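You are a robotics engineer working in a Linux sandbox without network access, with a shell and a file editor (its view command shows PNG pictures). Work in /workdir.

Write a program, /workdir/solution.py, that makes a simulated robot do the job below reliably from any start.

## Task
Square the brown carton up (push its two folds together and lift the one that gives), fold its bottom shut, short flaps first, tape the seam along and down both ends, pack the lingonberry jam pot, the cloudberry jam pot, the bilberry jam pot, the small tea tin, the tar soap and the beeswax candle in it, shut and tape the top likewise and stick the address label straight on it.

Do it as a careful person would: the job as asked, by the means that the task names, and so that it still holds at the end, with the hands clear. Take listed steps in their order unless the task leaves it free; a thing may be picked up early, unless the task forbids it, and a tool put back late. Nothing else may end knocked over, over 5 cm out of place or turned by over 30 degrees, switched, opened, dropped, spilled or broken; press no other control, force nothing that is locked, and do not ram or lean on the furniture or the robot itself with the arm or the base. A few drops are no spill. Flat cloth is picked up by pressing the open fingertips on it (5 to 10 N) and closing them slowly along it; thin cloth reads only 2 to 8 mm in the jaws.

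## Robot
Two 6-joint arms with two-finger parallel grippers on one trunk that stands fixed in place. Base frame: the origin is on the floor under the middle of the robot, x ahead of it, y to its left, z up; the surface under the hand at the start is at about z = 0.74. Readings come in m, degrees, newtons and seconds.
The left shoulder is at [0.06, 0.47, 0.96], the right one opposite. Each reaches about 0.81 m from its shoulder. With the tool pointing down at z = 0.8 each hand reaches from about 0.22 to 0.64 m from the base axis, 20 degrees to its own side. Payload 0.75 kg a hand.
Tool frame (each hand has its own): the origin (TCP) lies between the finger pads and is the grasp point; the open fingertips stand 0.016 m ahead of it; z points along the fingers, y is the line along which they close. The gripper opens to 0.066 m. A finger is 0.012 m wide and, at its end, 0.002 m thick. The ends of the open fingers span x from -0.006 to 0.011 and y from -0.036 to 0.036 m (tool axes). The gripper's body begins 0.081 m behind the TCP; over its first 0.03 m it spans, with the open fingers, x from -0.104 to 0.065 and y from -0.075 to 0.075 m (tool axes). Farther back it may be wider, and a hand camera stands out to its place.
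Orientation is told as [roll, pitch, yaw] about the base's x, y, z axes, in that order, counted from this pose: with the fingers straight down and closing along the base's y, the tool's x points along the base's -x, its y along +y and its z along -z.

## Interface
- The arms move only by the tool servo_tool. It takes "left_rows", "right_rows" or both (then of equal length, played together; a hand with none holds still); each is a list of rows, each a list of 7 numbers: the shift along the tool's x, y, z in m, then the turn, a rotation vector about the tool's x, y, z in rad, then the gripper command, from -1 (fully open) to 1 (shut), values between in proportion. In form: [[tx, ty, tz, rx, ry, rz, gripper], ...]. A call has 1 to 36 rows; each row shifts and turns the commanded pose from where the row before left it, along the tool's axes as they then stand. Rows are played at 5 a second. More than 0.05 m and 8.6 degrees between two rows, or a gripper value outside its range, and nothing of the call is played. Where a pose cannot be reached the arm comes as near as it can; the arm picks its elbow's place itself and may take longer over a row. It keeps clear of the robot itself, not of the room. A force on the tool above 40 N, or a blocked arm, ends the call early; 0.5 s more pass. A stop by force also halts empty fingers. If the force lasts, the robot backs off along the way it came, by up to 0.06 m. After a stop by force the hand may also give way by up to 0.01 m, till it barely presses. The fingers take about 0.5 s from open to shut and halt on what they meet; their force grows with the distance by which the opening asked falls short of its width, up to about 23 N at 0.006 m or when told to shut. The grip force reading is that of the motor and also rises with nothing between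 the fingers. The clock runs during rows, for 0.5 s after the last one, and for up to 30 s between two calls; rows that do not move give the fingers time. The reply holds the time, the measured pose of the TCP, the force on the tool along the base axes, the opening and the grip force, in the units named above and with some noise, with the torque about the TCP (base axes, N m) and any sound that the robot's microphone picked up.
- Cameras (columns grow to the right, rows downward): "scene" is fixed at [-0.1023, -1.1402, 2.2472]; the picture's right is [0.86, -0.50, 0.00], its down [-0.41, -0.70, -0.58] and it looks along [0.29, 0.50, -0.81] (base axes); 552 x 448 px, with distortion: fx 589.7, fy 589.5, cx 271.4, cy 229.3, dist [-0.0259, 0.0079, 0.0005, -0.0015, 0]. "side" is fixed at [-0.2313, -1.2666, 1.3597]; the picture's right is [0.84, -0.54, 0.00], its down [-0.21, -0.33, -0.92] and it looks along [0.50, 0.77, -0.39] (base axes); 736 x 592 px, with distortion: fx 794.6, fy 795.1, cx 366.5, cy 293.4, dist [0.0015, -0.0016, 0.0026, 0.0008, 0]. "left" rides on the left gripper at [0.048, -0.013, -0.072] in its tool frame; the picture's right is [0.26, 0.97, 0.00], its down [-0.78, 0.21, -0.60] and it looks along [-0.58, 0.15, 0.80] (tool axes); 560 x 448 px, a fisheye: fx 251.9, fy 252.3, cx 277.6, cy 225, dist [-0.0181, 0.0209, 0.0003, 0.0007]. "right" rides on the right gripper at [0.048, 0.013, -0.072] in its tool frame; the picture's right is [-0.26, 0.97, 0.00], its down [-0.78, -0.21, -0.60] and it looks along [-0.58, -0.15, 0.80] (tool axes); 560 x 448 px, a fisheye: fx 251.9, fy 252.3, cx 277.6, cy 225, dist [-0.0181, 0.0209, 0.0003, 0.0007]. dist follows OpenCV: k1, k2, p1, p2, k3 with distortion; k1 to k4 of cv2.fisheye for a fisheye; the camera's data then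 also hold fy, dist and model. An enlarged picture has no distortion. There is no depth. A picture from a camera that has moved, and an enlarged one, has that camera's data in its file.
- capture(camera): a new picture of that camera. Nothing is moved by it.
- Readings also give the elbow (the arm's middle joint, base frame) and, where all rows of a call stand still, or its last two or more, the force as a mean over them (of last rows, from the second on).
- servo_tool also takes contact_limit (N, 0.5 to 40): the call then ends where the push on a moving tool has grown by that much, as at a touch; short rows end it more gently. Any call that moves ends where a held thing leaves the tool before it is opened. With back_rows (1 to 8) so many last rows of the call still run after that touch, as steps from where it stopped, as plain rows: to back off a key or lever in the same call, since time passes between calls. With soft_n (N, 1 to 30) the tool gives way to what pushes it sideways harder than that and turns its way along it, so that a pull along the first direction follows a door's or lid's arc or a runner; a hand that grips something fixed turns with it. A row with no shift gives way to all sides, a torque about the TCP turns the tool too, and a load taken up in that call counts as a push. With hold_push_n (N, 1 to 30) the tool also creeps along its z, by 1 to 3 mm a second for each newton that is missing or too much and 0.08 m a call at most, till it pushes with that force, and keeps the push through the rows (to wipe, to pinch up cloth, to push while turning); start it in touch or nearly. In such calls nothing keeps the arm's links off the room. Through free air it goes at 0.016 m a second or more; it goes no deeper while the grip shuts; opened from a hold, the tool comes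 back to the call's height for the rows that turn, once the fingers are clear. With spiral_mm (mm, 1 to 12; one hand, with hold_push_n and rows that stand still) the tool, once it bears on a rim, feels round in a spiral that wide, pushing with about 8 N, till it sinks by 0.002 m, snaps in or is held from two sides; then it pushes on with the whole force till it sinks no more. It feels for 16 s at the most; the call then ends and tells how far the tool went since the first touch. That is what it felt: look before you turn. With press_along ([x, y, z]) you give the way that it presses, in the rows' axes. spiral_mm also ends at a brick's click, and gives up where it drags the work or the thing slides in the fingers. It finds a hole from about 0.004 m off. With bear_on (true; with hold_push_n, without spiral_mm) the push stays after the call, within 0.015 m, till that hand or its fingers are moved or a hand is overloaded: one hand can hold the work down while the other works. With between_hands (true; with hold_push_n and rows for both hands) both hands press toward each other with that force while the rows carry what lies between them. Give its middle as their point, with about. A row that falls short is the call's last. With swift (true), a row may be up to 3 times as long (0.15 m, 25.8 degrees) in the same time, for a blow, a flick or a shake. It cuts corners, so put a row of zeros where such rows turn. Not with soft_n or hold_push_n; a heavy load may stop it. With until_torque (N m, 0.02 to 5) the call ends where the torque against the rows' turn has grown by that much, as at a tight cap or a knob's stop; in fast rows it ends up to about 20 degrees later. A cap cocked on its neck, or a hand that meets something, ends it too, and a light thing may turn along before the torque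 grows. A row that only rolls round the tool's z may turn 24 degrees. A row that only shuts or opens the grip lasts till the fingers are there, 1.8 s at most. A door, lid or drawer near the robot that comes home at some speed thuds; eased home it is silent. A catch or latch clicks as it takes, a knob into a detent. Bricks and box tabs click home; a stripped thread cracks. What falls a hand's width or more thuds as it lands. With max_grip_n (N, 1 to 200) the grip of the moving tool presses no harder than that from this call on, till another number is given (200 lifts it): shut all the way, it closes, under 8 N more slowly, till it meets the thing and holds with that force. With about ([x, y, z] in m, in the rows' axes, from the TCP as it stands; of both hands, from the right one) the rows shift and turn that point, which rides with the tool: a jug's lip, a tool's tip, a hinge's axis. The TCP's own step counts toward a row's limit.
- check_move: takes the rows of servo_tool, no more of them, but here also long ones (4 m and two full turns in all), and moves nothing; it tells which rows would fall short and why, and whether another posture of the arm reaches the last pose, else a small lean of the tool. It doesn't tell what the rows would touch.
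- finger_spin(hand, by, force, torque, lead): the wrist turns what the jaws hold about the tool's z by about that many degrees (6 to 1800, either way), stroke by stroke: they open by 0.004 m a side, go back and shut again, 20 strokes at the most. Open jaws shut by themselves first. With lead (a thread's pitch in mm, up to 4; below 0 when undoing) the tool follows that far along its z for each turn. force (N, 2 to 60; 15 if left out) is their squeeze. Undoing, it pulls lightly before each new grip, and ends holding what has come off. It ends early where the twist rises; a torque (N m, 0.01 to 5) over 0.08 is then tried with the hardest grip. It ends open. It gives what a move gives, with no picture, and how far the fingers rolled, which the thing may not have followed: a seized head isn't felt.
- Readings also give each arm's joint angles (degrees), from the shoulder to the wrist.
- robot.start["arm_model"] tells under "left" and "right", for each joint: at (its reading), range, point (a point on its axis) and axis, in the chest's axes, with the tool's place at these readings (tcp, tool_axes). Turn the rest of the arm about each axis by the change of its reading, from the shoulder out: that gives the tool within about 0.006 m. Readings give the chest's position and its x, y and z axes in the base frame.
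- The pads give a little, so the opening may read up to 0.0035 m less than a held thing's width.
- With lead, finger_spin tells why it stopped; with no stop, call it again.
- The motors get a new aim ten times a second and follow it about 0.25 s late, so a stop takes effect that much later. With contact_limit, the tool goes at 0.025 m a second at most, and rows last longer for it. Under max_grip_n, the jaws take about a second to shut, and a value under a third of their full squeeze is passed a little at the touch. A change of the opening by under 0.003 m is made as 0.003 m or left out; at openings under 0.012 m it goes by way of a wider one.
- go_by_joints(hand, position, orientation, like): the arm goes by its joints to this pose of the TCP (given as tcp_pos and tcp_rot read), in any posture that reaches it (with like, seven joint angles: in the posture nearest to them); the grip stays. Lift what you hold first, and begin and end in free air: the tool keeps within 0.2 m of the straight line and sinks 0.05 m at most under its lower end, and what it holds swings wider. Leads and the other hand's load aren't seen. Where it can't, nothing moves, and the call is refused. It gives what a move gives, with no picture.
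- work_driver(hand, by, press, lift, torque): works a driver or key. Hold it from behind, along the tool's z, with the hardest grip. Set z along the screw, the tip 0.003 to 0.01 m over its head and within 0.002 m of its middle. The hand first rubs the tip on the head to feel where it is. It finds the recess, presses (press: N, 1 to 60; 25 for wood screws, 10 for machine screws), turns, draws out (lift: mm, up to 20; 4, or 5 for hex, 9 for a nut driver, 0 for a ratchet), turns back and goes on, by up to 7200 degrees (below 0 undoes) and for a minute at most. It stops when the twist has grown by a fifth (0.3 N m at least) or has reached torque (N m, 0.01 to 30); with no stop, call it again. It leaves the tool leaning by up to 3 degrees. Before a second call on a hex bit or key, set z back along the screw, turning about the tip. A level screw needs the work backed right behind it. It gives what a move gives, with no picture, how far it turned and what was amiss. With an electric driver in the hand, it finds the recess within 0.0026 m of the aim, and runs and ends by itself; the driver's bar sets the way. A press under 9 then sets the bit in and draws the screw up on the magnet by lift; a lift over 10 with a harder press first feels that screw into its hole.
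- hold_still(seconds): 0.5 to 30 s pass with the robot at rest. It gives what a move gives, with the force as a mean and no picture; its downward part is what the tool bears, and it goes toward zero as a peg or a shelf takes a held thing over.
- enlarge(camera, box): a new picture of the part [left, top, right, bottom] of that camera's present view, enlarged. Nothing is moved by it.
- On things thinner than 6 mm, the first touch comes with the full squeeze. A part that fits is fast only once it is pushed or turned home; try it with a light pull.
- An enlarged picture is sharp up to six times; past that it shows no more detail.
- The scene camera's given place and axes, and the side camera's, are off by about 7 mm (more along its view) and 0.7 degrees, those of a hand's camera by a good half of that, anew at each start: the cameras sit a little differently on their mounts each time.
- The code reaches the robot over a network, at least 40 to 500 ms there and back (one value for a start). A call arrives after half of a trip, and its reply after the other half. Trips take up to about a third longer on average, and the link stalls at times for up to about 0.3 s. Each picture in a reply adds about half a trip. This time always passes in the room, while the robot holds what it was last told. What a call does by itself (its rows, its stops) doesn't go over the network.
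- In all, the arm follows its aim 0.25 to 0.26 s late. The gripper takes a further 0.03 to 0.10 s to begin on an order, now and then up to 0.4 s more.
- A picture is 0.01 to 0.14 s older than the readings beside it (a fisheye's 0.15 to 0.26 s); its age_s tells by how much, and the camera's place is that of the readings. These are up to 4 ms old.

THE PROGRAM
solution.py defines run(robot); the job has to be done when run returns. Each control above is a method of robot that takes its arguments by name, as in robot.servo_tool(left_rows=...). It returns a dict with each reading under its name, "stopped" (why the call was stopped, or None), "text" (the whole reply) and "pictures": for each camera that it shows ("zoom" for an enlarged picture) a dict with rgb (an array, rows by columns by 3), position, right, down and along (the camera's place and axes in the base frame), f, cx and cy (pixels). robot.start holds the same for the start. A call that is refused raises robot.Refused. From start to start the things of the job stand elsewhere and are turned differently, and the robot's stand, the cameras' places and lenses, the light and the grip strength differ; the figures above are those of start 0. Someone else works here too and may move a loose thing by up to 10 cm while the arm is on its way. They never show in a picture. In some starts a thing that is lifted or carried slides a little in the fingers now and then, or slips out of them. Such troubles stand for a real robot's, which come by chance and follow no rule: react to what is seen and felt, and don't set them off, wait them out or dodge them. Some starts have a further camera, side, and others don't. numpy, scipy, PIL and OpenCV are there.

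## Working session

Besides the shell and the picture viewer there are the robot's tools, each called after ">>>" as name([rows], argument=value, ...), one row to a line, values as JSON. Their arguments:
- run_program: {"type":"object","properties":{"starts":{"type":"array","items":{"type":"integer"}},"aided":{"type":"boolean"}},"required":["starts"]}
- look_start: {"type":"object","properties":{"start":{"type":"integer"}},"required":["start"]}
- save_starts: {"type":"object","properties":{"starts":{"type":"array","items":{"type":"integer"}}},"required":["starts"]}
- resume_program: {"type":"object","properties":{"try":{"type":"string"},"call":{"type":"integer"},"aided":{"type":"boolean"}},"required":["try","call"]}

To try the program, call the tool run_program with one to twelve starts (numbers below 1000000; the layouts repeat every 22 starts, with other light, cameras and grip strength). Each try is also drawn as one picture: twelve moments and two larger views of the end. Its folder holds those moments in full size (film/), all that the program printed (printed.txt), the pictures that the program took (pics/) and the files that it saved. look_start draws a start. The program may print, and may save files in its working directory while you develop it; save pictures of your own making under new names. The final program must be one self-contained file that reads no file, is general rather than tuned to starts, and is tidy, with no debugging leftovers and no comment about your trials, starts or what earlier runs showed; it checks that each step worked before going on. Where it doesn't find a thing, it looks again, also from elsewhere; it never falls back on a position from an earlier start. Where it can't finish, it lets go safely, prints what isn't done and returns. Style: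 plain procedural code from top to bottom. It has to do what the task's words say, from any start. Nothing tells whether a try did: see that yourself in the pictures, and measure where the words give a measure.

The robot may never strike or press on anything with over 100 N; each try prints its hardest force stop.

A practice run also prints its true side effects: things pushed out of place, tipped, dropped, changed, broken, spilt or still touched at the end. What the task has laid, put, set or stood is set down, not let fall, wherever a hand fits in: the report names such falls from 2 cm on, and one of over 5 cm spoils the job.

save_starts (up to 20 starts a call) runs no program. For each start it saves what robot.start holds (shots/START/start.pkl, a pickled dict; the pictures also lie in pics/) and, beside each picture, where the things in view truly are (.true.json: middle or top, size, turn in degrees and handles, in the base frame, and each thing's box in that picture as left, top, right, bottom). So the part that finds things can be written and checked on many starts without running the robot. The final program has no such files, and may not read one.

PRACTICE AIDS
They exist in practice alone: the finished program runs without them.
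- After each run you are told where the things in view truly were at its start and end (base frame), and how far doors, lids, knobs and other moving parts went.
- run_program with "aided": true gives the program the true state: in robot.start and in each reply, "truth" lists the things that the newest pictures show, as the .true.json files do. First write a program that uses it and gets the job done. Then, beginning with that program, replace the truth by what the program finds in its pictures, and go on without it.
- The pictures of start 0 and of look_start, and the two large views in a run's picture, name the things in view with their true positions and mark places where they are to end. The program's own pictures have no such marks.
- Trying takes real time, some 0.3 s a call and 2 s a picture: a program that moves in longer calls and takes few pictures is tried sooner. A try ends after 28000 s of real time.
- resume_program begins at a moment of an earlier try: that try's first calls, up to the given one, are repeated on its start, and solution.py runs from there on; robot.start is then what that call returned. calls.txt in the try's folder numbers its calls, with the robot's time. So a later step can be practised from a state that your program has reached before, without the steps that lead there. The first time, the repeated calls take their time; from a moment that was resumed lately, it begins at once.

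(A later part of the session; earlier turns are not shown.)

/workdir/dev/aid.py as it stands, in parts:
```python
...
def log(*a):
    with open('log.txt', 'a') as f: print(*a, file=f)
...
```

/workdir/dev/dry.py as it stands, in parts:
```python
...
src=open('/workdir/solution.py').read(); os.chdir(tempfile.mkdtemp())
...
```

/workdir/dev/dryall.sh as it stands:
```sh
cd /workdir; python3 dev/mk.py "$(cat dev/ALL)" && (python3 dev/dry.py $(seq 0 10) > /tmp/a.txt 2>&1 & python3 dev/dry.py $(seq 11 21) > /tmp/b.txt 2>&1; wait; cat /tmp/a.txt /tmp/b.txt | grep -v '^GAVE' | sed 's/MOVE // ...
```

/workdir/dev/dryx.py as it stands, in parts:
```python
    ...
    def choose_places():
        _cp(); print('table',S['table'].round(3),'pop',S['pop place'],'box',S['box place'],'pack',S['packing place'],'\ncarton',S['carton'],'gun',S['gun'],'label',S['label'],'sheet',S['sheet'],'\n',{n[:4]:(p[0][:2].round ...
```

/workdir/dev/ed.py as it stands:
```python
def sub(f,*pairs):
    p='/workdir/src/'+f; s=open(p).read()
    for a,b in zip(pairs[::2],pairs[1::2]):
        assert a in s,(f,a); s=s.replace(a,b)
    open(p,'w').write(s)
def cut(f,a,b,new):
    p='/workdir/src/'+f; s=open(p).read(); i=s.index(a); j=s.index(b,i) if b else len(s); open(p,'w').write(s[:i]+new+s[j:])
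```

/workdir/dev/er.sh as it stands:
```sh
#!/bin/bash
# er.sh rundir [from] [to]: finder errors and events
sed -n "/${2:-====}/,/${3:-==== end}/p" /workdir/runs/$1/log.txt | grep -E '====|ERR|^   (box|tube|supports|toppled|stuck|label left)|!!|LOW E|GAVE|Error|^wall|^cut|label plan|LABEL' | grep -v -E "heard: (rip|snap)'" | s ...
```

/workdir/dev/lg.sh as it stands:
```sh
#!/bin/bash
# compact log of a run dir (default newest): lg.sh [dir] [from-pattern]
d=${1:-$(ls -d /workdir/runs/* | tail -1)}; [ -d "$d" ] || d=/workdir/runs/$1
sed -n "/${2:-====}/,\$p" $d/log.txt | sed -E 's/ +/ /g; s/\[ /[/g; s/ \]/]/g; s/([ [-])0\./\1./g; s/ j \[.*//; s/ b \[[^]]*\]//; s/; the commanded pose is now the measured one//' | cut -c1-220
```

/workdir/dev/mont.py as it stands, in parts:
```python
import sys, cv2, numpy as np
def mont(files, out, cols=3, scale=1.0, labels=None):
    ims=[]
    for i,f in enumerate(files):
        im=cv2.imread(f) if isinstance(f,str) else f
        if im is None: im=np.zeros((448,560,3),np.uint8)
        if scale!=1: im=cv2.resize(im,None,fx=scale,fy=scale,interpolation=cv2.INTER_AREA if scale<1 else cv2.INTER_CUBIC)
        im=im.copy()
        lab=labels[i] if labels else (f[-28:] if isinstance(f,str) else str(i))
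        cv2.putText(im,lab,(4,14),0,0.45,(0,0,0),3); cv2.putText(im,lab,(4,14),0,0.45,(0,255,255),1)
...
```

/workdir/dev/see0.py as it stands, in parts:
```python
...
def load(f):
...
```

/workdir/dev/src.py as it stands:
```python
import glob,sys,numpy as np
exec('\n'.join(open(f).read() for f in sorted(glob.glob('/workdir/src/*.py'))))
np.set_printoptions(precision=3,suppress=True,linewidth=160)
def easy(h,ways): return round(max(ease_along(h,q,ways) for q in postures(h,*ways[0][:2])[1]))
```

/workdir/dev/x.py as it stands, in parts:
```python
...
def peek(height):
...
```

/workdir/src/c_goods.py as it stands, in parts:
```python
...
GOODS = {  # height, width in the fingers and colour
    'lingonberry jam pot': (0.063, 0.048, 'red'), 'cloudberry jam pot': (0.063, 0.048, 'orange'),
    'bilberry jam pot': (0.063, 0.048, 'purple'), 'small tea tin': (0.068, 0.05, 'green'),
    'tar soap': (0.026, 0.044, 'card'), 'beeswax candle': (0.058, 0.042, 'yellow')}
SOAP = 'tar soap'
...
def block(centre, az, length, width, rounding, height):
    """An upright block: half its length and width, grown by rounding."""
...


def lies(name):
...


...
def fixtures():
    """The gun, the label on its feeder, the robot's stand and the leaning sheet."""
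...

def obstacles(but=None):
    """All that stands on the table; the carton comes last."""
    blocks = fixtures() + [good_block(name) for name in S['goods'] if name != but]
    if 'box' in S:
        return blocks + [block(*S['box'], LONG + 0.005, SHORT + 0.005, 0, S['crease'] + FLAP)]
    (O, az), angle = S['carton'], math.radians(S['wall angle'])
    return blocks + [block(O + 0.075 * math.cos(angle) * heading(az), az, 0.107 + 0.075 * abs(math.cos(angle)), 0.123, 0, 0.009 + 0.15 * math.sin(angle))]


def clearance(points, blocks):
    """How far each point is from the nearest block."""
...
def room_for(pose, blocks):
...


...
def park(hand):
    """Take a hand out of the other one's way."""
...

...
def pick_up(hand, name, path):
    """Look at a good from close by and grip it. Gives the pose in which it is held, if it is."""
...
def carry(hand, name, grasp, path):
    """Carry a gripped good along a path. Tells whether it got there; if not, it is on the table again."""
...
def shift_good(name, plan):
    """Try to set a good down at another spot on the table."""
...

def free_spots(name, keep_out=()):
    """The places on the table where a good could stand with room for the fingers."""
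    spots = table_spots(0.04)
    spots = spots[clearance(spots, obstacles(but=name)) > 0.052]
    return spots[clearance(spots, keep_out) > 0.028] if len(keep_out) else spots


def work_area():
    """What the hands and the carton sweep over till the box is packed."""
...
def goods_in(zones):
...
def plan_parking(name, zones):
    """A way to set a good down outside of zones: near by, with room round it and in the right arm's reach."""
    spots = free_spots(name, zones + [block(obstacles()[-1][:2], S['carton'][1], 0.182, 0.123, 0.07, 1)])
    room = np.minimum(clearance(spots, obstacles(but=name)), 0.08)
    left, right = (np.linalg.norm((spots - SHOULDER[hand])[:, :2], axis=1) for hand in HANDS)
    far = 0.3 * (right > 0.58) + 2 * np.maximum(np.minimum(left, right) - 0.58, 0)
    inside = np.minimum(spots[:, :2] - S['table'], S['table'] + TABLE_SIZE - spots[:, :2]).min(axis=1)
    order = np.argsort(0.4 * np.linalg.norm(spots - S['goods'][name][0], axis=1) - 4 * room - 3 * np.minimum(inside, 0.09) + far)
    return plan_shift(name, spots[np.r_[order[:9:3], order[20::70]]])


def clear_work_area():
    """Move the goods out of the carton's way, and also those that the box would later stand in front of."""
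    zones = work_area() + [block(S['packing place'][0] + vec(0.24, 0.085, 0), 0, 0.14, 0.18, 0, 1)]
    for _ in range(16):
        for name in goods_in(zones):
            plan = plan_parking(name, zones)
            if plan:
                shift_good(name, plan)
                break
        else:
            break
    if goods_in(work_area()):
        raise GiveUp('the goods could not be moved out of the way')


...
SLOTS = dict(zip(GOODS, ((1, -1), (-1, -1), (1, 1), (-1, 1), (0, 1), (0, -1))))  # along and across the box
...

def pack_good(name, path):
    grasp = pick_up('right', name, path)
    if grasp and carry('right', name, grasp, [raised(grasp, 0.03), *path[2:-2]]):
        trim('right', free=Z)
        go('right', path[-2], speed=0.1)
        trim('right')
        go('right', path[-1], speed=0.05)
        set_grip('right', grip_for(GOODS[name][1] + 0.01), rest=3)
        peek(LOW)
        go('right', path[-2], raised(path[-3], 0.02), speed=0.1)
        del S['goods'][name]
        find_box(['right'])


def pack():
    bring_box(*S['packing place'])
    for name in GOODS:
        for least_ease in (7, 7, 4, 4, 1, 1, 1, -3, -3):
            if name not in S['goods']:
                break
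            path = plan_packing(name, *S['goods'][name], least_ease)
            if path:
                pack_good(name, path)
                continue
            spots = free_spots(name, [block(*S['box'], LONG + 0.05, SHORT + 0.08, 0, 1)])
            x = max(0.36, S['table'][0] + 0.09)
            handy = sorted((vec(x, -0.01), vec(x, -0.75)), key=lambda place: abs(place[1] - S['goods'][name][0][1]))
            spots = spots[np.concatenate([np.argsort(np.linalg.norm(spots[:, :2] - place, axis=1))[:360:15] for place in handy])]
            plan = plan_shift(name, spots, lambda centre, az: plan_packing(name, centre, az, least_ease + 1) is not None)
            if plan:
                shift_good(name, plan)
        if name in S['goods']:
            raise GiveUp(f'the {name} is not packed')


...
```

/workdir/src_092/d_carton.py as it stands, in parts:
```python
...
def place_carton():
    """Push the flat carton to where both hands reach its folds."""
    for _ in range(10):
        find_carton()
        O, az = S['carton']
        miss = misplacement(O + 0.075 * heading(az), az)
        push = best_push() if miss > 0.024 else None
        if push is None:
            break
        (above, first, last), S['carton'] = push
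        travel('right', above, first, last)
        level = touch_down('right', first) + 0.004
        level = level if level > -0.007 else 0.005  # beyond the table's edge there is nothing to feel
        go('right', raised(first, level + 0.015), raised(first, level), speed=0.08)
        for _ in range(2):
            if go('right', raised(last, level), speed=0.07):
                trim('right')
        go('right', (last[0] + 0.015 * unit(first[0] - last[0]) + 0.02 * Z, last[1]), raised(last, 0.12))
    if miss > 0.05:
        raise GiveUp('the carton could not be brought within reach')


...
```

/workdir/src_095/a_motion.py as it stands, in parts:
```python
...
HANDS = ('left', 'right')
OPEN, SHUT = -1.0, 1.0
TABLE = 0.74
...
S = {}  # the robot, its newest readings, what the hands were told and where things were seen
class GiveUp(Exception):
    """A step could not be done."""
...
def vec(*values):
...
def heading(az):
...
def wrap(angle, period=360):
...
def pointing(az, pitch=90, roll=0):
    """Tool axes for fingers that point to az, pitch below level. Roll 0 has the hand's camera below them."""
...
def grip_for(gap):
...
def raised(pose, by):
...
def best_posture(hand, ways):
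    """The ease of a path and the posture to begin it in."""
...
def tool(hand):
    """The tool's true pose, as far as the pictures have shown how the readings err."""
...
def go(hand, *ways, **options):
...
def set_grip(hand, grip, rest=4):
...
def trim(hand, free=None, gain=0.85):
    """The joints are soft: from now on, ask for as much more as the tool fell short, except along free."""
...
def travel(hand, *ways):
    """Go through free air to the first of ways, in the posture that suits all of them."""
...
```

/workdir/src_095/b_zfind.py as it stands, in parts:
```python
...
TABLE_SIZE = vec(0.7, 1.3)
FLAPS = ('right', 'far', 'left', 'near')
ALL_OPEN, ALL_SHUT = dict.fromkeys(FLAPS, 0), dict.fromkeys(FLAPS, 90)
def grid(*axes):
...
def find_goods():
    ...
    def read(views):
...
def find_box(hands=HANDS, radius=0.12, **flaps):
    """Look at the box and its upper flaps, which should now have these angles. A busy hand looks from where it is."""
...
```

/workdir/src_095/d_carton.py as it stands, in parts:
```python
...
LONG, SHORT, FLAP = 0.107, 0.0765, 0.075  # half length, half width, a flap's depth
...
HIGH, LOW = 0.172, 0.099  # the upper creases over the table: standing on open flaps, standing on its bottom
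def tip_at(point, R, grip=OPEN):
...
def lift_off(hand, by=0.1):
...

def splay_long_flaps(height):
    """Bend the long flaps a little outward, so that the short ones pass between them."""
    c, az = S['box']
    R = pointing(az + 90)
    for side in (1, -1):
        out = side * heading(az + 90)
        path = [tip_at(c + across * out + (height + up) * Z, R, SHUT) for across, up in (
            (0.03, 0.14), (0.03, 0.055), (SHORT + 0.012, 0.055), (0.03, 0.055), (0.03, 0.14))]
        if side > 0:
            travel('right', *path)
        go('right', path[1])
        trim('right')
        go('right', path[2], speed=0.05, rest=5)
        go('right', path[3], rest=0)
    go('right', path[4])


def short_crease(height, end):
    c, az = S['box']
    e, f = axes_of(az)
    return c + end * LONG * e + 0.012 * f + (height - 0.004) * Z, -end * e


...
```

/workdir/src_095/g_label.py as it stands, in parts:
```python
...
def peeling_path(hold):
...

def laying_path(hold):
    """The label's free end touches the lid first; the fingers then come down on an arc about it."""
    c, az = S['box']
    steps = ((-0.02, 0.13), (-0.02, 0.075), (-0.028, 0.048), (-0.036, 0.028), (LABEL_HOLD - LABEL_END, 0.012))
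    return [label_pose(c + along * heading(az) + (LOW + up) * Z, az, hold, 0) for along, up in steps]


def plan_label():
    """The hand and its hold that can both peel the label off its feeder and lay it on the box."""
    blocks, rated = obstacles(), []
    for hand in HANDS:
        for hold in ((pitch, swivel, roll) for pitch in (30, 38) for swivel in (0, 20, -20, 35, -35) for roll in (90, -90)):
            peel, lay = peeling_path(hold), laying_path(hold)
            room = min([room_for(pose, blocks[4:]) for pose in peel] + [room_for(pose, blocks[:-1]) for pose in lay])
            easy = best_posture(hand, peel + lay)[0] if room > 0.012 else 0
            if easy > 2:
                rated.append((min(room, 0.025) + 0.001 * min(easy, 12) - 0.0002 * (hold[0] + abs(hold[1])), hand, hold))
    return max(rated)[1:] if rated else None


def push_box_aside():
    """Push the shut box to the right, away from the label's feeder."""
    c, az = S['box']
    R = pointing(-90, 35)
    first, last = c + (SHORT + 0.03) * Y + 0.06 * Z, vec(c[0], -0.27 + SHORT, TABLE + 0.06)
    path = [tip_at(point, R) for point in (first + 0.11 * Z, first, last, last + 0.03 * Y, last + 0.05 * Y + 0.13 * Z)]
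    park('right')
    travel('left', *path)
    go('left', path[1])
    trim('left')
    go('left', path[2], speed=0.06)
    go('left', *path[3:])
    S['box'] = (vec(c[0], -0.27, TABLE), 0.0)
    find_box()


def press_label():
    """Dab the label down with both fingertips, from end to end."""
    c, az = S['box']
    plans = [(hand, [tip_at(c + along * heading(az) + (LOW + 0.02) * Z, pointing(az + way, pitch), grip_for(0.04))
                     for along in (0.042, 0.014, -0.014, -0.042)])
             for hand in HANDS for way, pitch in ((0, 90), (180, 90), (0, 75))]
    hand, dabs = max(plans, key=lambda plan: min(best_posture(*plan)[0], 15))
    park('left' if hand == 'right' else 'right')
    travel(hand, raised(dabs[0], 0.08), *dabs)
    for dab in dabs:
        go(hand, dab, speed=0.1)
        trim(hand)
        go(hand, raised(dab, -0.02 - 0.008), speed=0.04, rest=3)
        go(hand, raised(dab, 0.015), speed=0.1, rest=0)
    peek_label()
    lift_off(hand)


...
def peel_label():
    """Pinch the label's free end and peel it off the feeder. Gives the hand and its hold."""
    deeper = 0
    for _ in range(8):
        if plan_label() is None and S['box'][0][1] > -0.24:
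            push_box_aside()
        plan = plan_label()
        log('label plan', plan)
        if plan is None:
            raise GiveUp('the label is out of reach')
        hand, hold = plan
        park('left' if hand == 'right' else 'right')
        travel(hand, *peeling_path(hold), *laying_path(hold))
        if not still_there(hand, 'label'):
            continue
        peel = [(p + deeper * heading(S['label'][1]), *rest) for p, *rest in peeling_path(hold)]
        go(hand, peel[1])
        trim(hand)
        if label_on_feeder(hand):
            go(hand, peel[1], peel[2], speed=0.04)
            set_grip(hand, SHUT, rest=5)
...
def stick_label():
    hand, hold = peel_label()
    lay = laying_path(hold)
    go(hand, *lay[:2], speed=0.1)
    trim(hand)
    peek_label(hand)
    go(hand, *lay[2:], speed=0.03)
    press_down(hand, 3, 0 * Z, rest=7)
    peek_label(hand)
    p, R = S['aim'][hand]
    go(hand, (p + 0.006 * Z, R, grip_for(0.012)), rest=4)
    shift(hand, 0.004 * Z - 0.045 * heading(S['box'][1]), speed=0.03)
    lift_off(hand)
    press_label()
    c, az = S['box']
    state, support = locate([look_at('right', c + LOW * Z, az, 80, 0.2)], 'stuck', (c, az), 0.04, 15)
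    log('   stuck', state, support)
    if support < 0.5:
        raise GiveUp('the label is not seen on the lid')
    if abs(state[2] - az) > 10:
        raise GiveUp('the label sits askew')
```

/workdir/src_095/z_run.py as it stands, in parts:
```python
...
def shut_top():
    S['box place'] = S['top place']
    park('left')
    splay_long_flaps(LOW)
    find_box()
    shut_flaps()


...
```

```bash
cd /workdir; for s in 46 48; do bash dev/er.sh 095_start$s | cut -c1-900 | grep -E "^== (clear|stick|end)"; done; bash dev/lg.sh 095_start46 '==== *stick_label' | cut -c1-160 | head -24
```

```text
== clear_work_area 29 t28| good tar -1,+1,-.0| good tar -0,-0,-.1| good bees -1,+0| good bees -0,+0| good smal +8,+0| good smal +2,-1| good bilb +4,-0| good bilb +0,+2| good clou +3,-2| good clou -2,-2| good ling +3,+1| good ling +0,+1
== stick_label 770 t1364|s.94| box -3,+3,-.4 f102/90 n82/90 l105/90 r94/90 at [.322 -.268] 1 cpu 3|label plan None|GAVE UP the label is out of reach
== end 782 t1391|
== clear_work_area 29 t28| good clou -2,-0| good clou -2,-0| good bilb -1,+1| good bilb -1,-1| good tar +8,-1,+0.2| good tar +1,+4,-.3| good ling +8,+0|[76] !! ['stopped in row 8 (right hand): the held thing left the tool| good ling -22,+54 TILT 90| supports {'tar so': .95, 'lingon': .63, 'cloudb': .9, 'bilber': .82, 'small ': .95, 'beeswa': .91}| toppled? lingonberry jam pot .05 .6155175560119392 [.46 -.006 121.335] .8736070699411074| goods tar -1,+2,-.3 | ling +1,-0 TILT 90 | clou +1,+1 | bilb +1,+2 | smal +1,+2 | bees +1,+0 cpu 15| good bees +5,-0| good bees -0,+2|GAVE UP the goods could not be moved out of the way
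== end 127 t213|
==== stick_label 770 t1364 11:16:49
[771] t1367 T park:1104 r p [.357 -.469 1.054] e [-3 1 -6] [0 1 0] F [-7 1 -6] gap 66
[772] t1370 T push_box_aside:2189 l p [.332 .004 .916] e [2 1 -3] [0 0 1] F [1 -2 3] gap 66
[773] t1372 push_box_aside:2190 l p [.327 .007 .805] e [-4 4 -4] [1 0 0] F [-2 2 3] gap 66
[774] t1376 push_box_aside:2192 l p [.338 -.176 .798] e [7 4 -11] [1 0 1] F [-8 16 4] gap 66
[775] t1378 push_box_aside:2193 l p [.332 -.134 .913] e [1 -3 -26] [1 1 0] F [9 -14 -4] gap 66
 detour left (0.06, 0)
[776] t1379 travel:304 l p [.335 -.133 .969] e [4 -2 -30] [2 1 0] F [0 -2 -6] gap 66
[777] t1382 T look_at:889 l p [.183 -.123 1.03] e [1 -1 -28] [3 0 0] F [1 1 -6] gap 66
[779] t1384 T look_at:889 r p [.211 -.391 1.083] e [0 -1 -1] [0 0 0] F [3 1 5] gap 66
[781] t1386 T park:1104 l p [.363 .318 1.052] e [3 -2 -8] [1 1 0] F [8 -5 3] gap 66
 box [.322 -.268 .569 91.656 94.142 101.576 104.701 81.768] .94
 ERR find_box -3,+3,-.4 tilt 90 f102/90 n82/90 l105/90 r94/90 at [.322 -.268] 1 cpu 3
label plan None
GAVE UP the label is out of reach
[782] t1391 T park:1104 r p [.357 -.468 1.055] e [-3 2 -5] [0 1 0] F [-7 -1 -5] gap 66
==== end 782 t1391 11:17:20
```

```bash
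cd /workdir && bash dev/lg.sh 095_start48 '==== *clear' | grep -v "look_round\|park:" | cut -c1-150 | tail -32; for s in 47 52; do bash dev/er.sh 095_start$s | grep -E "^== (pack)" | sed -E 's/\|s\.[0-9]+\| box [^|]*//g' | cut -c1-900; done
```

```text
[75] t130 pick_up:1136 r p [.437 .049 .785] e [-1 1 -3] [0 0 0] F [-3 -6 4] gap 47
[76] !! ['stopped in row 8 (right hand): the held thing left the tool']
[76] t133 carry:1146 r p [.432 .048 .899] e [0 0 0] [0 0 0] F [-1 -2 0] gap 0
[77] t136 carry:1156 r p [.433 .048 .899] e [0 0 0] [0 0 0] F [5 6 1] gap 66
[78] t137 carry:1157 r p [.418 .037 .936] e [0 1 -10] [-1 1 0] F [11 18 0] gap 66
[79] t139 back_off:1113 r p [.418 .037 .936] e [0 1 -10] [-1 1 0] F [8 16 0] gap 66
[80] t140 back_off:1114 r p [.418 .038 .885] e [1 1 10] [1 0 0] F [2 3 3] gap 66
 good lingonberry jam pot [.418 .027 .] .11
 ERR find_good ling -22,+54 TILT 90 cpu 0
[82] t142 back_off:1116 r p [.398 .024 .937] e [-1 -2 -15] [-1 0 0] F [3 6 -4] gap 66
 supports {'tar so': .95, 'lingon': .63, 'cloudb': .9, 'bilber': .82, 'small ': .95, 'beeswa': .91}
 toppled? lingonberry jam pot .05 .6155175560119392 [.46 -.006 121.335] .8736070699411074
 ERR find_goods tar -1,+2,-.3 | ling +1,-0 TILT 90 | clou +1,+1 | bilb +1,+2 | smal +1,+2 | bees +1,+0 cpu 15
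[112] t186 T pick_up:1125 r p [.413 -.061 .948] e [-3 -2 -8] [-1 1 0] F [-12 -13 -3] gap 66
[113] t187 pick_up:1126 r p [.414 -.062 .872] e [-2 -2 -4] [-1 0 0] F [2 2 4] gap 66
 good beeswax candle [.42 -.06 .] .88
 ERR find_good bees +5,-0 cpu 0
[115] t189 pick_up:1133 r p [.418 -.062 .823] e [-3 -2 -3] [-1 0 0] F [2 2 3] gap 66
[116] t190 pick_up:1135 r p [.42 -.06 .784] e [-1 0 -2] [0 0 0] F [-1 0 4] gap 66
[117] t192 pick_up:1136 r p [.42 -.061 .783] e [-1 -1 -3] [0 0 0] F [-8 -7 3] gap 41
[118] t194 carry:1146 r p [.414 -.065 .898] e [-2 -5 -13] [-2 2 0] F [0 0 -6] gap 41
[119] t201 carry:1148 r p [.47 -.719 .822] e [-3 3 16] [2 0 0] F [2 -2 2] gap 41
[120] t202 shift_good:1168 r p [.472 -.72 .787] e [0 2 1] [1 0 0] F [-1 2 3] gap 41
[121] t205 back_off:1113 r p [.472 -.721 .786] e [0 2 0] [1 0 0] F [6 -3 -1] gap 66
[122] t206 back_off:1114 r p [.47 -.718 .861] e [-3 5 -15] [1 2 0] F [-1 0 -6] gap 66
 good beeswax candle [.472 -.72 60.] .86
 ERR find_good bees -0,+2 cpu 0
[124] t208 back_off:1116 r p [.475 -.719 .942] e [3 4 -14] [1 2 0] F [0 -1 -6] gap 66
GAVE UP the goods could not be moved out of the way
[125] t210 let_go:2289 r p [.476 -.719 .944] e [3 3 -12] [1 2 0] F [-1 0 -5] gap 66
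[126] t211 lift_off:1323 r p [.478 -.721 1.072] e [5 2 -4] [0 0 0] F [-16 10 -9] gap 66
==== end 127 t213 10:48:49
== pack 450 t805| good ling -1,+0| good ling -1,+1| good ling +1,-0|[487] !! ['stopped in row 5 (right hand): the held thing left the tool| good ling +8,-53 TILT 90| supports {'tar so': .8, 'lingon': .62, 'cloudb': .77, 'bilber': .68, 'small ': .72, 'beeswa': .77}| toppled? lingonberry jam pot .05 .7329143255112862 [.353 .033 89.412] .8951109862643091| toppled? bilberry jam pot .13 .41927449121566424 [.435 -.85 93.503] .6166089395777017| toppled? bilberry jam pot .3 .4113326648219144 [.435 -.85 93.503] .6166089395777017| toppled? small tea tin .05 .40139551980609306 [.434 -.838 96.942] .5660575566420969| toppled? small tea tin .13 .39787578097671616 [.434 -.838 96.942] .5660575566420969| toppled? small tea tin .3 .3988258495226118 [.434 -.838 96.942] .5660575566420969| goods tar +0,-0,+0.9 | ling -3,-0 TILT 90 | clou +0,+2 | bilb +0,+2 | smal +0,+3 | bees -1,+1 cpu 20| good ling -1,-0 TI
== pack 431 t801| good ling +1,+1| good ling +1,+0| good ling +2,+3| good clou -2,+0| good bilb +1,+0| good bilb +0,+1| good bilb +2,+2| good smal -2,+0| good tar +2,+1,-.4|[549] !! ['stopped in row 3 (right hand): the force on the tool passed its limit at 40 N (the readings are from after the stop)| good bees -1,+1
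```

```bash
cd /workdir && bash dev/lg.sh 095_start52 '==== *pack' | awk '/good small/{f=1} f' | grep -v "detour\|travel\|look_at\|ERR" | cut -c1-130 | head -34; ls runs/095_start52 | grep -E "^p5[3-5][0-9].*png"
```

```text
 good small tea tin [.392 -.897 15.] .84
[527] t982 pick_up:1133 r p [.392 -.891 .842] e [0 2 -3] [1 0 0] F [1 0 4] gap 66
[528] t983 pick_up:1135 r p [.391 -.897 .804] e [-1 0 -1] [0 0 0] F [0 0 4] gap 66
[529] t986 pick_up:1136 r p [.391 -.897 .804] e [-1 0 -1] [0 0 0] F [-1 1 5] gap 48
[530] t987 carry:1146 r p [.387 -.892 .825] e [-5 5 -10] [2 1 0] F [1 -1 -7] gap 48
[531] t995 carry:1148 r p [.336 -.224 1.017] e [0 -6 13] [-2 0 0] F [-7 -4 -4] gap 48
[532] t997 pack_good:1256 r p [.337 -.218 .87] e [1 0 17] [0 -1 0] F [2 1 3] gap 48
[533] t999 pack_good:1258 r p [.33 -.211 .827] e [2 -2 4] [0 0 0] F [1 -1 3] gap 48
[534] t1001 pack_good:1259 r p [.33 -.211 .826] e [1 -2 3] [0 0 0] F [1 1 4] gap 60
[535] t1004 pack_good:1261 r p [.337 -.219 1.015] e [0 -1 -9] [0 1 0] F [2 0 -5] gap 60
 box [.35 -.236 6.729 91.286 -9.349 -.513 -.356 31.395] .83
[540] t1013 T pick_up:1125 r p [.302 -.694 .934] e [-1 2 -1] [0 1 0] F [0 0 4] gap 66
[541] t1015 pick_up:1126 r p [.319 -.698 .857] e [-2 0 0] [0 0 0] F [0 -2 4] gap 66
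 good tar soap [.346 -.702 -8.377] .97
[543] t1017 pick_up:1133 r p [.332 -.697 .805] e [-4 3 -3] [1 1 0] F [-4 3 4] gap 66
[544] t1018 pick_up:1135 r p [.346 -.703 .77] e [0 -1 0] [0 0 0] F [-4 3 4] gap 66
[545] t1020 pick_up:1136 r p [.347 -.704 .771] e [2 -3 1] [0 0 0] F [-2 1 6] gap 43
[546] t1022 carry:1146 r p [.345 -.7 .803] e [-1 1 3] [1 1 0] F [1 -2 -8] gap 43
[547] t1028 carry:1148 r p [.348 -.218 .976] e [1 -8 7] [-1 0 0] F [-7 -4 -2] gap 43
[548] t1031 pack_good:1256 r p [.357 -.206 .838] e [10 4 25] [1 -2 0] F [1 -4 24] gap 43
[549] !! ['stopped in row 3 (right hand): the force on the tool passed its limit at 40 N (the readings are from after the stop); t
[549] t1032 pack_good:1258 r p [.359 -.203 .834] e [0 0 0] [0 0 0] F [3 3 -4] gap 43
[550] t1034 pack_good:1259 r p [.359 -.204 .834] e [-1 -1 0] [0 0 0] F [0 0 -4] gap 54
[551] t1037 pack_good:1261 r p [.345 -.212 .986] e [-2 -2 -3] [0 1 0] F [1 2 -6] gap 54
 box [.317 -.245 6.084 108.242 -7.042 -18.55 -9.373 57.672] .74
[556] t1046 T pick_up:1125 r p [.332 -.833 .957] e [-3 4 -7] [1 1 0] F [-6 8 -1] gap 66
[557] t1048 pick_up:1126 r p [.339 -.833 .881] e [-4 0 -3] [0 1 0] F [-2 2 2] gap 66
 good beeswax candle [.35 -.827 -15.] .74
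[559] t1050 pick_up:1133 r p [.344 -.829 .831] e [-3 0 -3] [0 1 0] F [-2 3 2] gap 66
[560] t1051 pick_up:1135 r p [.35 -.827 .796] e [0 0 1] [0 0 0] F [0 -1 5] gap 66
[561] t1053 pick_up:1136 r p [.35 -.826 .795] e [0 1 0] [0 0 0] F [-2 2 5] gap 41
[562] t1055 carry:1146 r p [.347 -.82 .821] e [-4 7 -4] [2 1 0] F [1 -3 -7] gap 41
[563] t1061 carry:1148 r p [.321 -.275 1.006] e [1 -4 12] [-2 0 1] F [-5 -6 -4] gap 41
[564] t1064 pack_good:1256 r p [.32 -.27 .854] e [0 1 16] [0 0 0] F [1 1 3] gap 41
p536_pack_left.png
p539_pack_right.png
p542_pack_right.png
p552_pack_left.png
p555_pack_right.png
p558_pack_right.png
```

```bash
cd /workdir && bash dev/lg.sh 095_start52 '==== *pack' | sed '/==== *shut_top/q' | grep "ERR find_box" | cut -c1-130; cd runs/095_start52; ls | grep -E "^p5[0-9][0-9]_pack.*png" | tr '\n' ' '; cd ../..; python3 dev/mont.py v/a.png 3 1 runs/095_start52/p536_pack_left.png runs/095_start52/p539_pack_right.png runs/095_start52/p555_pack_right.png
```

```text
 ERR find_box -1,+1,-.4 tilt 90 f1/-0 n21/17 l1/0 r-8/-11 at [.375 -.248] -2 cpu 3
 ERR find_box -0,+4,-.7 tilt 90 f-0/-0 n23/17 l-1/0 r-8/-11 at [.376 -.245] -3 cpu 3
 ERR find_box +1,+4,-.8 tilt 90 f-0/-0 n22/17 l-1/0 r-8/-11 at [.377 -.245] -3 cpu 3
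 ERR find_box -1,+3,-.5 tilt 90 f1/-0 n22/17 l-1/0 r-8/-11 at [.375 -.246] -2 cpu 3
 ERR find_box -2,+3,-.3 tilt 90 f-1/-0 n31/24 l-0/0 r-9/-11 at [.35 -.236] 7 cpu 3
 ERR find_box -24,-6,-.9 tilt 90 f-19/-0 n58/25 l-9/0 r-7/-11 at [.317 -.245] 6 cpu 3
 ERR find_box -7,+3,-.9 tilt 90 f-9/-0 n43/27 l-4/0 r-8/-11 at [.303 -.251] -1 cpu 3
p505_pack_left.png p510_pack_right.png p520_pack_left.png p523_pack_right.png p526_pack_right.png p536_pack_left.png p539_pack_right.png p542_pack_right.png p552_pack_left.png p555_pack_right.png p558_pack_right.png p568_pack_left.png p571_pack_right.png 
```

View /workdir/v/a.png

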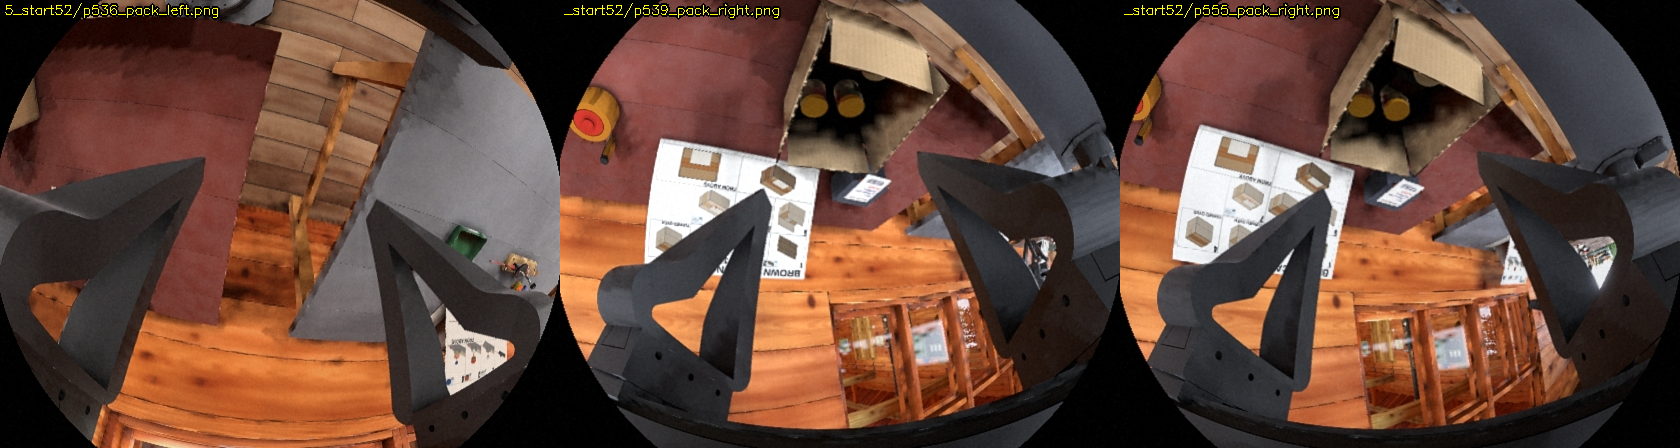

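```bash
cd /workdir && cat > /tmp/t.py <<'E'
exec(open('/workdir/dev/src.py').read())
import pickle
for k in (2,5,4,20,7,13,10):
    S.clear(); S.update(pickle.load(open(f'/workdir/dev/scene_{k}.pk','rb'))); S['wall angle']=2; S['toppled']=set(); choose_places(); S['goods']={}; S['crease']=LOW
    S['now']={h+'_joint angles':[0,0,0,0,0,0,0] for h in HANDS}
    print(k,'top x %.3f'%S['top place'][0][0],'edge %.2f'%S['table'][0],'label',S['label'][0][:2].round(2),round(S['label'][1]))
    for y in (-0.12,-0.22,-0.27,-0.32):
        row=[]
        for x in (0.30,0.32,0.34,0.36,0.38,0.40,0.42):
            S['box']=(vec(x,y,TABLE),0.); p=plan_label(); row.append('--' if p is None else p[0][0]+str(p[1][1]))
        print('  ',y,*row)
E
python3 /tmp/t.py; grep -n "def tape_seam" -B1 -A1 src/e_tape.py | head -3; bash dev/er.sh 095_start46 | grep -E "^== (shut_top|tape_seam)" | grep -o "at \[[^]]*\] -\?[0-9]*" | tr '\n' ' '
```

```text
2 top x 0.330 edge 0.21 label [ 0.51 -0.02] 1
   -0.12 -- -- -- -- -- -- --
   -0.22 -- -- r0 r0 r0 r0 r0
   -0.27 -- -- r0 r0 r0 r0 r0
   -0.32 -- -- r-20 r0 r0 r0 r0
5 top x 0.340 edge 0.21 label [ 0.54 -0.02] 20
   -0.12 -- -- -- -- -- -- --
   -0.22 -- -- r20 r20 r20 r20 r20
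   -0.27 -- -- r0 r0 r0 r0 r0
   -0.32 -- -- r-20 r20 r20 r20 r0
4 top x 0.362 edge 0.21 label [0.54 0.03] -20
   -0.12 -- -- -- r-20 l35 l35 r-20
   -0.22 -- -- r-20 r20 r20 r20 r-35
   -0.27 -- -- -- -- r-20 r-20 r20
   -0.32 -- -- -- -- -- -- --
20 top x 0.362 edge 0.21 label [ 0.56 -0.02] 17
   -0.12 -- -- -- -- -- -- --
   -0.22 -- -- r20 r20 r20 r20 r20
   -0.27 -- -- r0 r0 r0 r0 r0
   -0.32 -- -- r-20 r20 r20 r20 r0
7 top x 0.362 edge 0.26 label [ 0.58 -0.07] -18
   -0.12 -- -- -- -- -- -- --
   -0.22 -- -- r0 r0 r0 r0 r0
   -0.27 -- -- r0 r0 r0 r0 r0
   -0.32 -- -- -- r0 r0 r0 r0
13 top x 0.362 edge 0.26 label [ 0.6  -0.12] 0
   -0.12 -- -- -- -- -- -- --
   -0.22 -- -- -- -- -- -- --
   -0.27 -- -- r20 r20 r20 r20 r20
   -0.32 -- -- r-20 r20 r20 r-20 r0
10 top x 0.360 edge 0.21 label [ 0.61 -0.11] 6
   -0.12 -- -- -- -- -- -- --
   -0.22 -- -- -- -- -- -- --
   -0.27 -- -- r20 r20 r20 r20 r20
   -0.32 -- -- r-20 r20 r20 r20 r0
216-
217:def tape_seam():
218-    """Tape up the far wall, along the seam and down the near wall, while the left hand keeps the flaps down."""
at [.31 -.133] -11 at [.359 -.256] -4 at [.326 -.119] -7 at [.331 -.116] -7 at [.334 -.116] -7 at [.333 -.118] -7 at [.333 -.118] -7 at [.337 -.119] -6 at [.331 -.116] -7 
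```

```bash
cd /workdir && cat > /tmp/e.py <<'E'
exec(open('/workdir/dev/ed.py').read())
sub('g_label.py','''def laying_path(hold):
    """The label's free end touches the lid first; the fingers then come down on an arc about it."""
    c, az = S['box']
''','''def laying_path(hold, c, az):
    """The label's free end touches the lid first; the fingers then come down on an arc about it."""
''','''def plan_label():
    """The hand and its hold that can both peel the label off its feeder and lay it on the box."""
    blocks, rated = obstacles(), []
''','''def plan_label(c, az):
    """The hand and its hold that can both peel the label off its feeder and lay it on a box at that place."""
    blocks, rated = fixtures() + [box_block(c, az)], []
''','peel, lay = peeling_path(hold), laying_path(hold)','peel, lay = peeling_path(hold), laying_path(hold, c, az)',
'''        if plan_label() is None and S['box'][0][1] > -0.24:
            push_box_aside()
        plan = plan_label()
        log('label plan', plan)
        if plan is None:
            raise GiveUp('the label is out of reach')
''','''        plan = plan_label(*S['box'])
        log('label plan', plan)
        if plan is None:
            push_box_aside()
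            continue
''','*peeling_path(hold), *laying_path(hold))',"*peeling_path(hold), *laying_path(hold, *S['box']))",
'lay = laying_path(hold)\n',"lay = laying_path(hold, *S['box'])\n",'for _ in range(8):','for _ in range(10):')
cut('g_label.py','def push_box_aside():','def press_label():','''def labelling_place():
    """The nearest place to the box's right where the label can be laid on it, even if the push misses a little."""
    for slack in (0.015, 0.005):
        for length, way in grid((0.05, 0.09, 0.12, 0.15, 0.18), (-90, -80, -72, -65)):
            goal = S['box'][0] + length * heading(way)
            corners = goal + grid((-LONG, LONG), (-SHORT, 0, SHORT), [0])
            if clearance(corners, fixtures()).min() > 0.015 and all(plan_label(goal + slack * vec(-1, s, 0), 0) for s in (-1, 1)):
                return goal
    raise GiveUp('the label is out of reach')


def push_box_aside():
    """Push the shut box to the right, away from the label's feeder."""
    c, goal = S['box'][0], labelling_place()
    R, behind = pointing(-90, 35), (c - goal) / (c - goal)[1]
    first, last = c + (SHORT + 0.03) * behind + 0.06 * Z, goal + SHORT * behind + 0.06 * Z
    path = [tip_at(point, R) for point in (first + 0.11 * Z, first, last, last + 0.03 * Y, last + 0.05 * Y + 0.13 * Z)]
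    log('push box', c, goal)
    park('right')
    travel('left', *path)
    go('left', path[1])
    trim('left')
    go('left', path[2], speed=0.06)
    go('left', *path[3:])
    S['box'] = (goal, 0.0)
    find_box()


''')
sub('c_goods.py','''def obstacles(but=None):''','''def box_block(c, az):
    return block(c, az, LONG + 0.005, SHORT + 0.005, 0, S['crease'] + FLAP)


def obstacles(but=None):''',"[block(*S['box'], LONG + 0.005, SHORT + 0.005, 0, S['crease'] + FLAP)]","[box_block(*S['box'])]")

# nudging
sub('c_goods.py','''def free_spots(name, keep_out=()):''','''def plan_nudge(name):
    """A hand and a path that push a good into the open, and where it gets to. A fallen can is pushed along itself."""
    (centre, az), blocks, plans = S['goods'][name], obstacles(but=name), []
    ways = az + (vec(0, 180) if name in S['toppled'] else np.arange(0, 360, 90 if name == SOAP else 30))
    for way, length in grid(ways, (0.05, 0.08, 0.11)):
        track = centre + np.outer(np.linspace(0, length, 9), heading(way))
        room = clearance(track, blocks)
        if room.min() < min(0.028, room[0] - 0.003) or room[-1] < room[0] + 0.015 or table_margin(track[-1:])[0] < 0.06:
            continue
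        half = 0.033 if lies(name) and abs(wrap(way - az, 180)) < 45 else GOODS[name][1] / 2
        steps = ((-0.02, 0.14), (-0.02, 0.012), (length / 2, 0.012), (length - 0.004, 0.012), (length - 0.02, 0.03), (length - 0.02, 0.14))
        for hand, (aside, pitch) in ((hand, turned) for hand in HANDS for turned in grid((0, 180), (90, 72, 55))):
            path = [tip_at(centre + (s - half) * heading(way) + up * Z, pointing(way + aside, pitch), grip_for(0.014)) for s, up in steps]
            free = min(room_for((p, R, SHUT), blocks) for p, R, _ in path)
            if free > 0.01 and (aside == 0 or pitch > 80) and best_posture(hand, path)[0] > 1:
                plans.append((min(room[-1], 0.09) + min(free, 0.025) - 0.2 * length, hand, path, track[-1]))
    return max(plans, key=lambda plan: plan[0])[1:] if plans else None


def nudge(name):
    """Try to push a good that the fingers cannot get round to where they can. Tells whether there was a way."""
    plan = plan_nudge(name)
    log('nudge', name, plan and plan[2])
    if plan:
        hand, path, goal = plan
        park('left' if hand == 'right' else 'right')
        travel(hand, *path)
        go(hand, raised(path[1], 0.07))
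        trim(hand)
        if go(hand, path[1], speed=0.06):
            go(hand, *path[2:-1], speed=0.04)
            S['goods'][name] = (goal, S['goods'][name][1])
        lift_off(hand, 0.11)
        find_goods()
    return bool(plan)


def table_margin(spots):
    return np.minimum(spots[:, :2] - S['table'], S['table'] + TABLE_SIZE - spots[:, :2]).min(axis=1)


def free_spots(name, keep_out=()):''',
'''    inside = np.minimum(spots[:, :2] - S['table'], S['table'] + TABLE_SIZE - spots[:, :2]).min(axis=1)
''','','3 * np.minimum(inside, 0.09)','3 * np.minimum(table_margin(spots), 0.09)',
'''        else:
            break
    if goods_in(work_area()):''','''        else:
            if not any(nudge(name) for name in goods_in(work_area())):
                break
    if goods_in(work_area()):''','for _ in range(16):','for _ in range(20):',
'''            if plan:
                shift_good(name, plan)
        if name in S['goods']:''','''            if plan:
                shift_good(name, plan)
            elif least_ease == 1:
                nudge(name)
        if name in S['goods']:''','(7, 7, 4, 4, 1, 1, 1, -3, -3)','(7, 7, 4, 4, 1, 1, 1, 1, -3, -3)')

# packing: leaning flaps, blocked descent
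cut('c_goods.py','def pack_good(name, path):','def pack():','''def lower_into_box(name, entry, above, slot):
    """Set the held good down in its slot, or a little beside it where something is in the way."""
    for aside in np.outer((0, -0.012, 0.012, 0), heading(S['box'][1])) * (SLOTS[name][0] or 1):
        trim('right', free=Z)
        go('right', (above[0] + aside, above[1]), speed=0.1)
        if tool('right')[0][2] < above[0][2] + 0.022:
            trim('right')
            go('right', (slot[0] + aside, slot[1]), speed=0.05)
        if tool('right')[0][2] < slot[0][2] + 0.02:
            return
        log('   blocked in the box', name)
        go('right', raised(S['aim']['right'], 0.04), entry, speed=0.1)
    go('right', slot, speed=0.04, contact_limit=20)


def pack_good(name, path):
    grasp = pick_up('right', name, path)
    if grasp and carry('right', name, grasp, [raised(grasp, 0.03), *path[2:-2]]):
        lower_into_box(name, *path[-3:])
        set_grip('right', grip_for(GOODS[name][1] + 0.01), rest=3)
        peek(LOW)
        go('right', raised(S['aim']['right'], 0.03), raised(path[-3], 0.02), speed=0.1)
        del S['goods'][name]
        find_box(['right'])


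''')
sub('c_goods.py','''    for name in GOODS:
        for least_ease''','''    for name in GOODS:
        leaning = [flap for flap in FLAPS if S['flaps'][flap] > 14]
        if leaning:
            splay_flaps(leaning)
            find_box(**ALL_OPEN)
        for least_ease''')
cut('d_carton.py','def splay_long_flaps(height):','def short_crease','''def splay_flaps(names):
    """Bend flaps a little outward."""
    c, az = S['box']
    for name in names:
        k = FLAPS.index(name)
        out, half = heading(az + 90 * k - 90), (SHORT, LONG)[k % 2]
        path = [tip_at(c + across * out + (S['crease'] + up) * Z, pointing(az + 90), SHUT) for across, up in (
            (0.4 * half, 0.14), (0.4 * half, 0.055), (half + 0.012, 0.055), (0.4 * half, 0.055))]
        if name == names[0]:
            travel('right', *path)
        go('right', path[1])
        trim('right')
        go('right', path[2], speed=0.05, rest=5)
        go('right', path[3], rest=0)
    go('right', path[0])


''')
sub('z_run.py',"    splay_long_flaps(LOW)\n","    splay_flaps(['left', 'right'])  # so that the short ones pass between them\n")
E
python3 /tmp/e.py; bash dev/lg.sh 095_start60 '==== *pack' | grep "pack_good" | awk '{print $3,$9,$10,$11,$12}' | head -8; for r in runs/095_*; do grep -hE "pack_good:1256" $r/log.txt | sed -E 's/.* e \[ *(-?[0-9]+) +(-?[0-9]+) +(-?[0-9]+)\].*/\3/' | tr '\n' ' '; echo -n '| '; grep -hE "pack_good:1258" $r/log.txt | sed -E 's/.* e \[ *(-?[0-9]+) +(-?[0-9]+) +(-?[0-9]+)\].*/\3/' | tr '\n' ' '; echo; done
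```

```text
pack_good:1256 e [0 -3 18]
pack_good:1258 e [-2 0 2]
pack_good:1259 e [-3 0 1]
pack_good:1261 e [-3 1 -11]
pack_good:1256 e [1 1 18]
pack_good:1258 e [-2 3 3]
pack_good:1259 e [-2 2 3]
pack_good:1261 e [1 2 -11]
17 13 11 18 20 18 | 1 1 -3 3 3 1 
21 16 19 19 12 16 | 5 3 -2 3 0 3 
| 
11 12 17 20 6 10 | 0 1 -2 2 0 1 
18 20 18 20 11 18 | 1 3 -1 3 2 3 
17 20 16 17 25 16 | 2 4 0 4 0 6 
16 19 15 17 19 21 | 1 3 -1 2 -1 3 
18 18 17 20 17 16 | 2 3 -2 4 -2 0 
16 17 17 18 18 12 | 3 3 -1 3 1 2 
18 17 19 22 20 9 | 0 2 -1 2 1 0 
```

```bash
cd /workdir && cat > /tmp/e.py <<'E'
exec(open('/workdir/dev/ed.py').read())
sub('c_goods.py',"if tool('right')[0][2] < above[0][2] + 0.022:","if tool('right')[0][2] < above[0][2] + 0.03:")
E
python3 /tmp/e.py; bash dev/dryall.sh | cut -c1-150; cat > /tmp/t.py <<'E'
exec(open('/workdir/dev/src.py').read())
import pickle,time
S.update(pickle.load(open(f'/workdir/dev/scene_4.pk','rb'))); S['wall angle']=2; S['toppled']={'lingonberry jam pot'}; choose_places()
S['now']={h+'_joint angles':[0,0,0,0,0,0,0] for h in HANDS}
G=S['goods']; G['lingonberry jam pot']=(vec(.46,-.006,TABLE),121.); G['cloudberry jam pot']=(vec(.345,.239,TABLE),0);G['bilberry jam pot']=(vec(.535,.181,TABLE),0);G['tar soap']=(vec(.306,-.739,TABLE),8);G['beeswax candle']=(vec(.472,-.722,TABLE),8)
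n='lingonberry jam pot'; t=time.time()
for i in range(3):
    print('park',bool(plan_parking(n,work_area())))
    p=plan_nudge(n); print(p and (p[0],p[2]),time.time()-t)
    if not p: break
    G[n]=(p[2],121.)
E
python3 /tmp/t.py; grep -n "t1[0-9][0-9] " runs/095_start48/calls.txt | head -0; sed -n '108,113p' runs/095_start48/calls.txt | cut -c1-100
```

```text
0 cpu 12 M8 P2 | label plan None | label plan None | label plan ('right', (30, 0, 90)) |  669 t1403
1 cpu 7 M8 P1 | label plan None | label plan ('left', (30, 20, 90)) |  631 t1343
2 cpu 14 M8 P3 | label plan None | label plan ('left', (38, 35, 90)) |  686 t1415 13:57:09 | NEAR fix r place_carton 11 | NEAR fix r lift_tube
3 cpu 17 M7 P1 | label plan None | label plan ('left', (30, 20, 90)) |  620 t1323
4 cpu 8 M8 P2 | label plan ('left', (38, 0, 90)) |  652 t1353 13:57:34 | NEAR fix r lift_tube
5 cpu 10 M6 P2 | label plan None | label plan ('left', (38, 35, 90)) |  637 t1343 13:57:44 | NEAR fix r lift_tube
6 cpu 7 M7 P2 | label plan ('left', (30, 0, 90)) |  646 t1345
7 cpu 9 M6 P2 | label plan None | label plan ('right', (38, 0, 90)) |  630 t1327
8 cpu 10 M9 P2 | label plan None | label plan ('left', (30, 20, 90)) |  671 t1396
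9 cpu 7 M7 P1 | label plan ('left', (38, 20, 90)) |  613 t1291
10 cpu 9 M7 P2 | label plan None | label plan ('right', (38, 20, 90)) |  646 t1360 13:58:27 | NEAR fix r place_carton
11 cpu 9 M8 P1 | label plan ('left', (38, 0, 90)) |  625 t1291
12 cpu 8 M8 P2 | label plan ('left', (30, 0, 90)) |  656 t1358
13 cpu 10 M9 P2 | label plan None | label plan ('right', (38, 20, 90)) |  670 t1410
14 cpu 9 M8 P1 | label plan ('left', (38, 0, 90)) |  625 t1312
15 cpu 12 M8 P2 | label plan None | label plan ('right', (38, 0, 90)) |  663 t1380
16 cpu 8 M8 P2 | label plan ('left', (30, 35, 90)) |  652 t1360 13:57:32 | E r pick_up -2 | E r carry -2
17 cpu 8 M7 P2 | label plan ('left', (38, 35, 90)) |  642 t1340
18 cpu 8 M8 P1 | label plan ('left', (30, 0, 90)) |  629 t1326
19 cpu 10 M7 P2 | label plan ('left', (30, 35, 90)) |  643 t1351 13:57:58 | NEAR fix r place_carton
20 cpu 8 M8 P2 | label plan None | label plan ('left', (38, 35, 90)) |  666 t1371 13:58:06 | NEAR small r place_carton 0 | NEAR fix r lift_tube
21 cpu 7 M8 P1 | label plan None | label plan ('left', (30, 35, 90)) |  636 t1356
park False
None 0.1319878101348877
108 165.9 s capture
109 168.5 s go_by_joints
110 168.6 s capture
111 170.4 s go_by_joints
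112 185.8 s go_by_joints
113 187.2 s servo_tool
```

```bash
cd /workdir && cat > /tmp/e.py <<'E'
exec(open('/workdir/dev/ed.py').read())
sub('g_label.py',"grid((0.05, 0.09, 0.12, 0.15, 0.18), (-90, -80, -72, -65))","grid((0.15, 0.12, 0.18, 0.09, 0.05), (-90, -80, -72, -65))",
"all(plan_label(goal + slack * vec(-1, s, 0), 0) for s in (-1, 1))","all(plan_label(goal + slack * miss, 0) for miss in (-X - Y, Y - X, 0 * X))",
"The nearest place to the box's right","A place to the box's right")
E
python3 /tmp/e.py; cat >> /tmp/t.py <<'E'
(centre,az),blocks=G[n],obstacles(but=n)
for way in (121,301):
  for length in (0.05,.08,.11):
    track=centre+np.outer(np.linspace(0,length,9),heading(way)); print(way,length,(clearance(track,blocks)*1000).round())
    steps = ((-0.02, 0.14), (-0.02, 0.012), (length / 2, 0.012), (length - 0.004, 0.012), (length - 0.02, 0.03), (length - 0.02, 0.14))
    for aside,pitch in grid((0,180),(90,72,55)):
        path = [tip_at(centre + (s - .033) * heading(way) + up * Z, pointing(way + aside, pitch), grip_for(0.014)) for s, up in steps]
        if length==.08: print('   ',aside,pitch,[round(1000*room_for((p,R,SHUT),blocks)) for p,R,_ in path],[round(best_posture(h,path)[0]) for h in HANDS])
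E
python3 /tmp/t.py
```

```text
park False
None 0.11017799377441406
121 0.05 [27. 26. 26. 27. 30. 34. 38. 43. 48.]
121 0.08 [27. 26. 28. 33. 40. 48. 56. 64. 71.]
    0.0 90.0 [64, -1, -1, 3, 6, 64] [-44, -18]
    0.0 72.0 [61, 11, 4, 5, 5, 61] [-75, -10]
    0.0 55.0 [59, 22, -11, -11, 1, 59] [-101, -2]
    180.0 90.0 [64, -1, 0, 5, 5, 64] [-44, -18]
    180.0 72.0 [61, 4, 4, 21, 14, 61] [-11, -30]
    180.0 55.0 [59, -11, 9, 25, 24, 59] [4, -42]
121 0.11 [27. 26. 32. 41. 52. 63. 73. 84. 95.]
301 0.05 [27. 28. 25. 23. 23. 24. 27. 31. 35.]
301 0.08 [27. 26. 23. 24. 29. 35. 41. 48. 52.]
    0.0 90.0 [64, 13, 1, 2, 12, 64] [-32, -23]
    0.0 72.0 [61, 27, 5, 1, 5, 61] [-2, -36]
    0.0 55.0 [59, 25, 2, -11, 5, 59] [3, -48]
    180.0 90.0 [64, 10, 3, 0, 12, 64] [-32, -23]
    180.0 72.0 [61, -1, 5, 5, 2, 61] [-65, -11]
    180.0 55.0 [59, -11, -6, 16, 7, 59] [-94, -3]
301 0.11 [27. 25. 23. 30. 38. 47. 50. 38. 26.]
```

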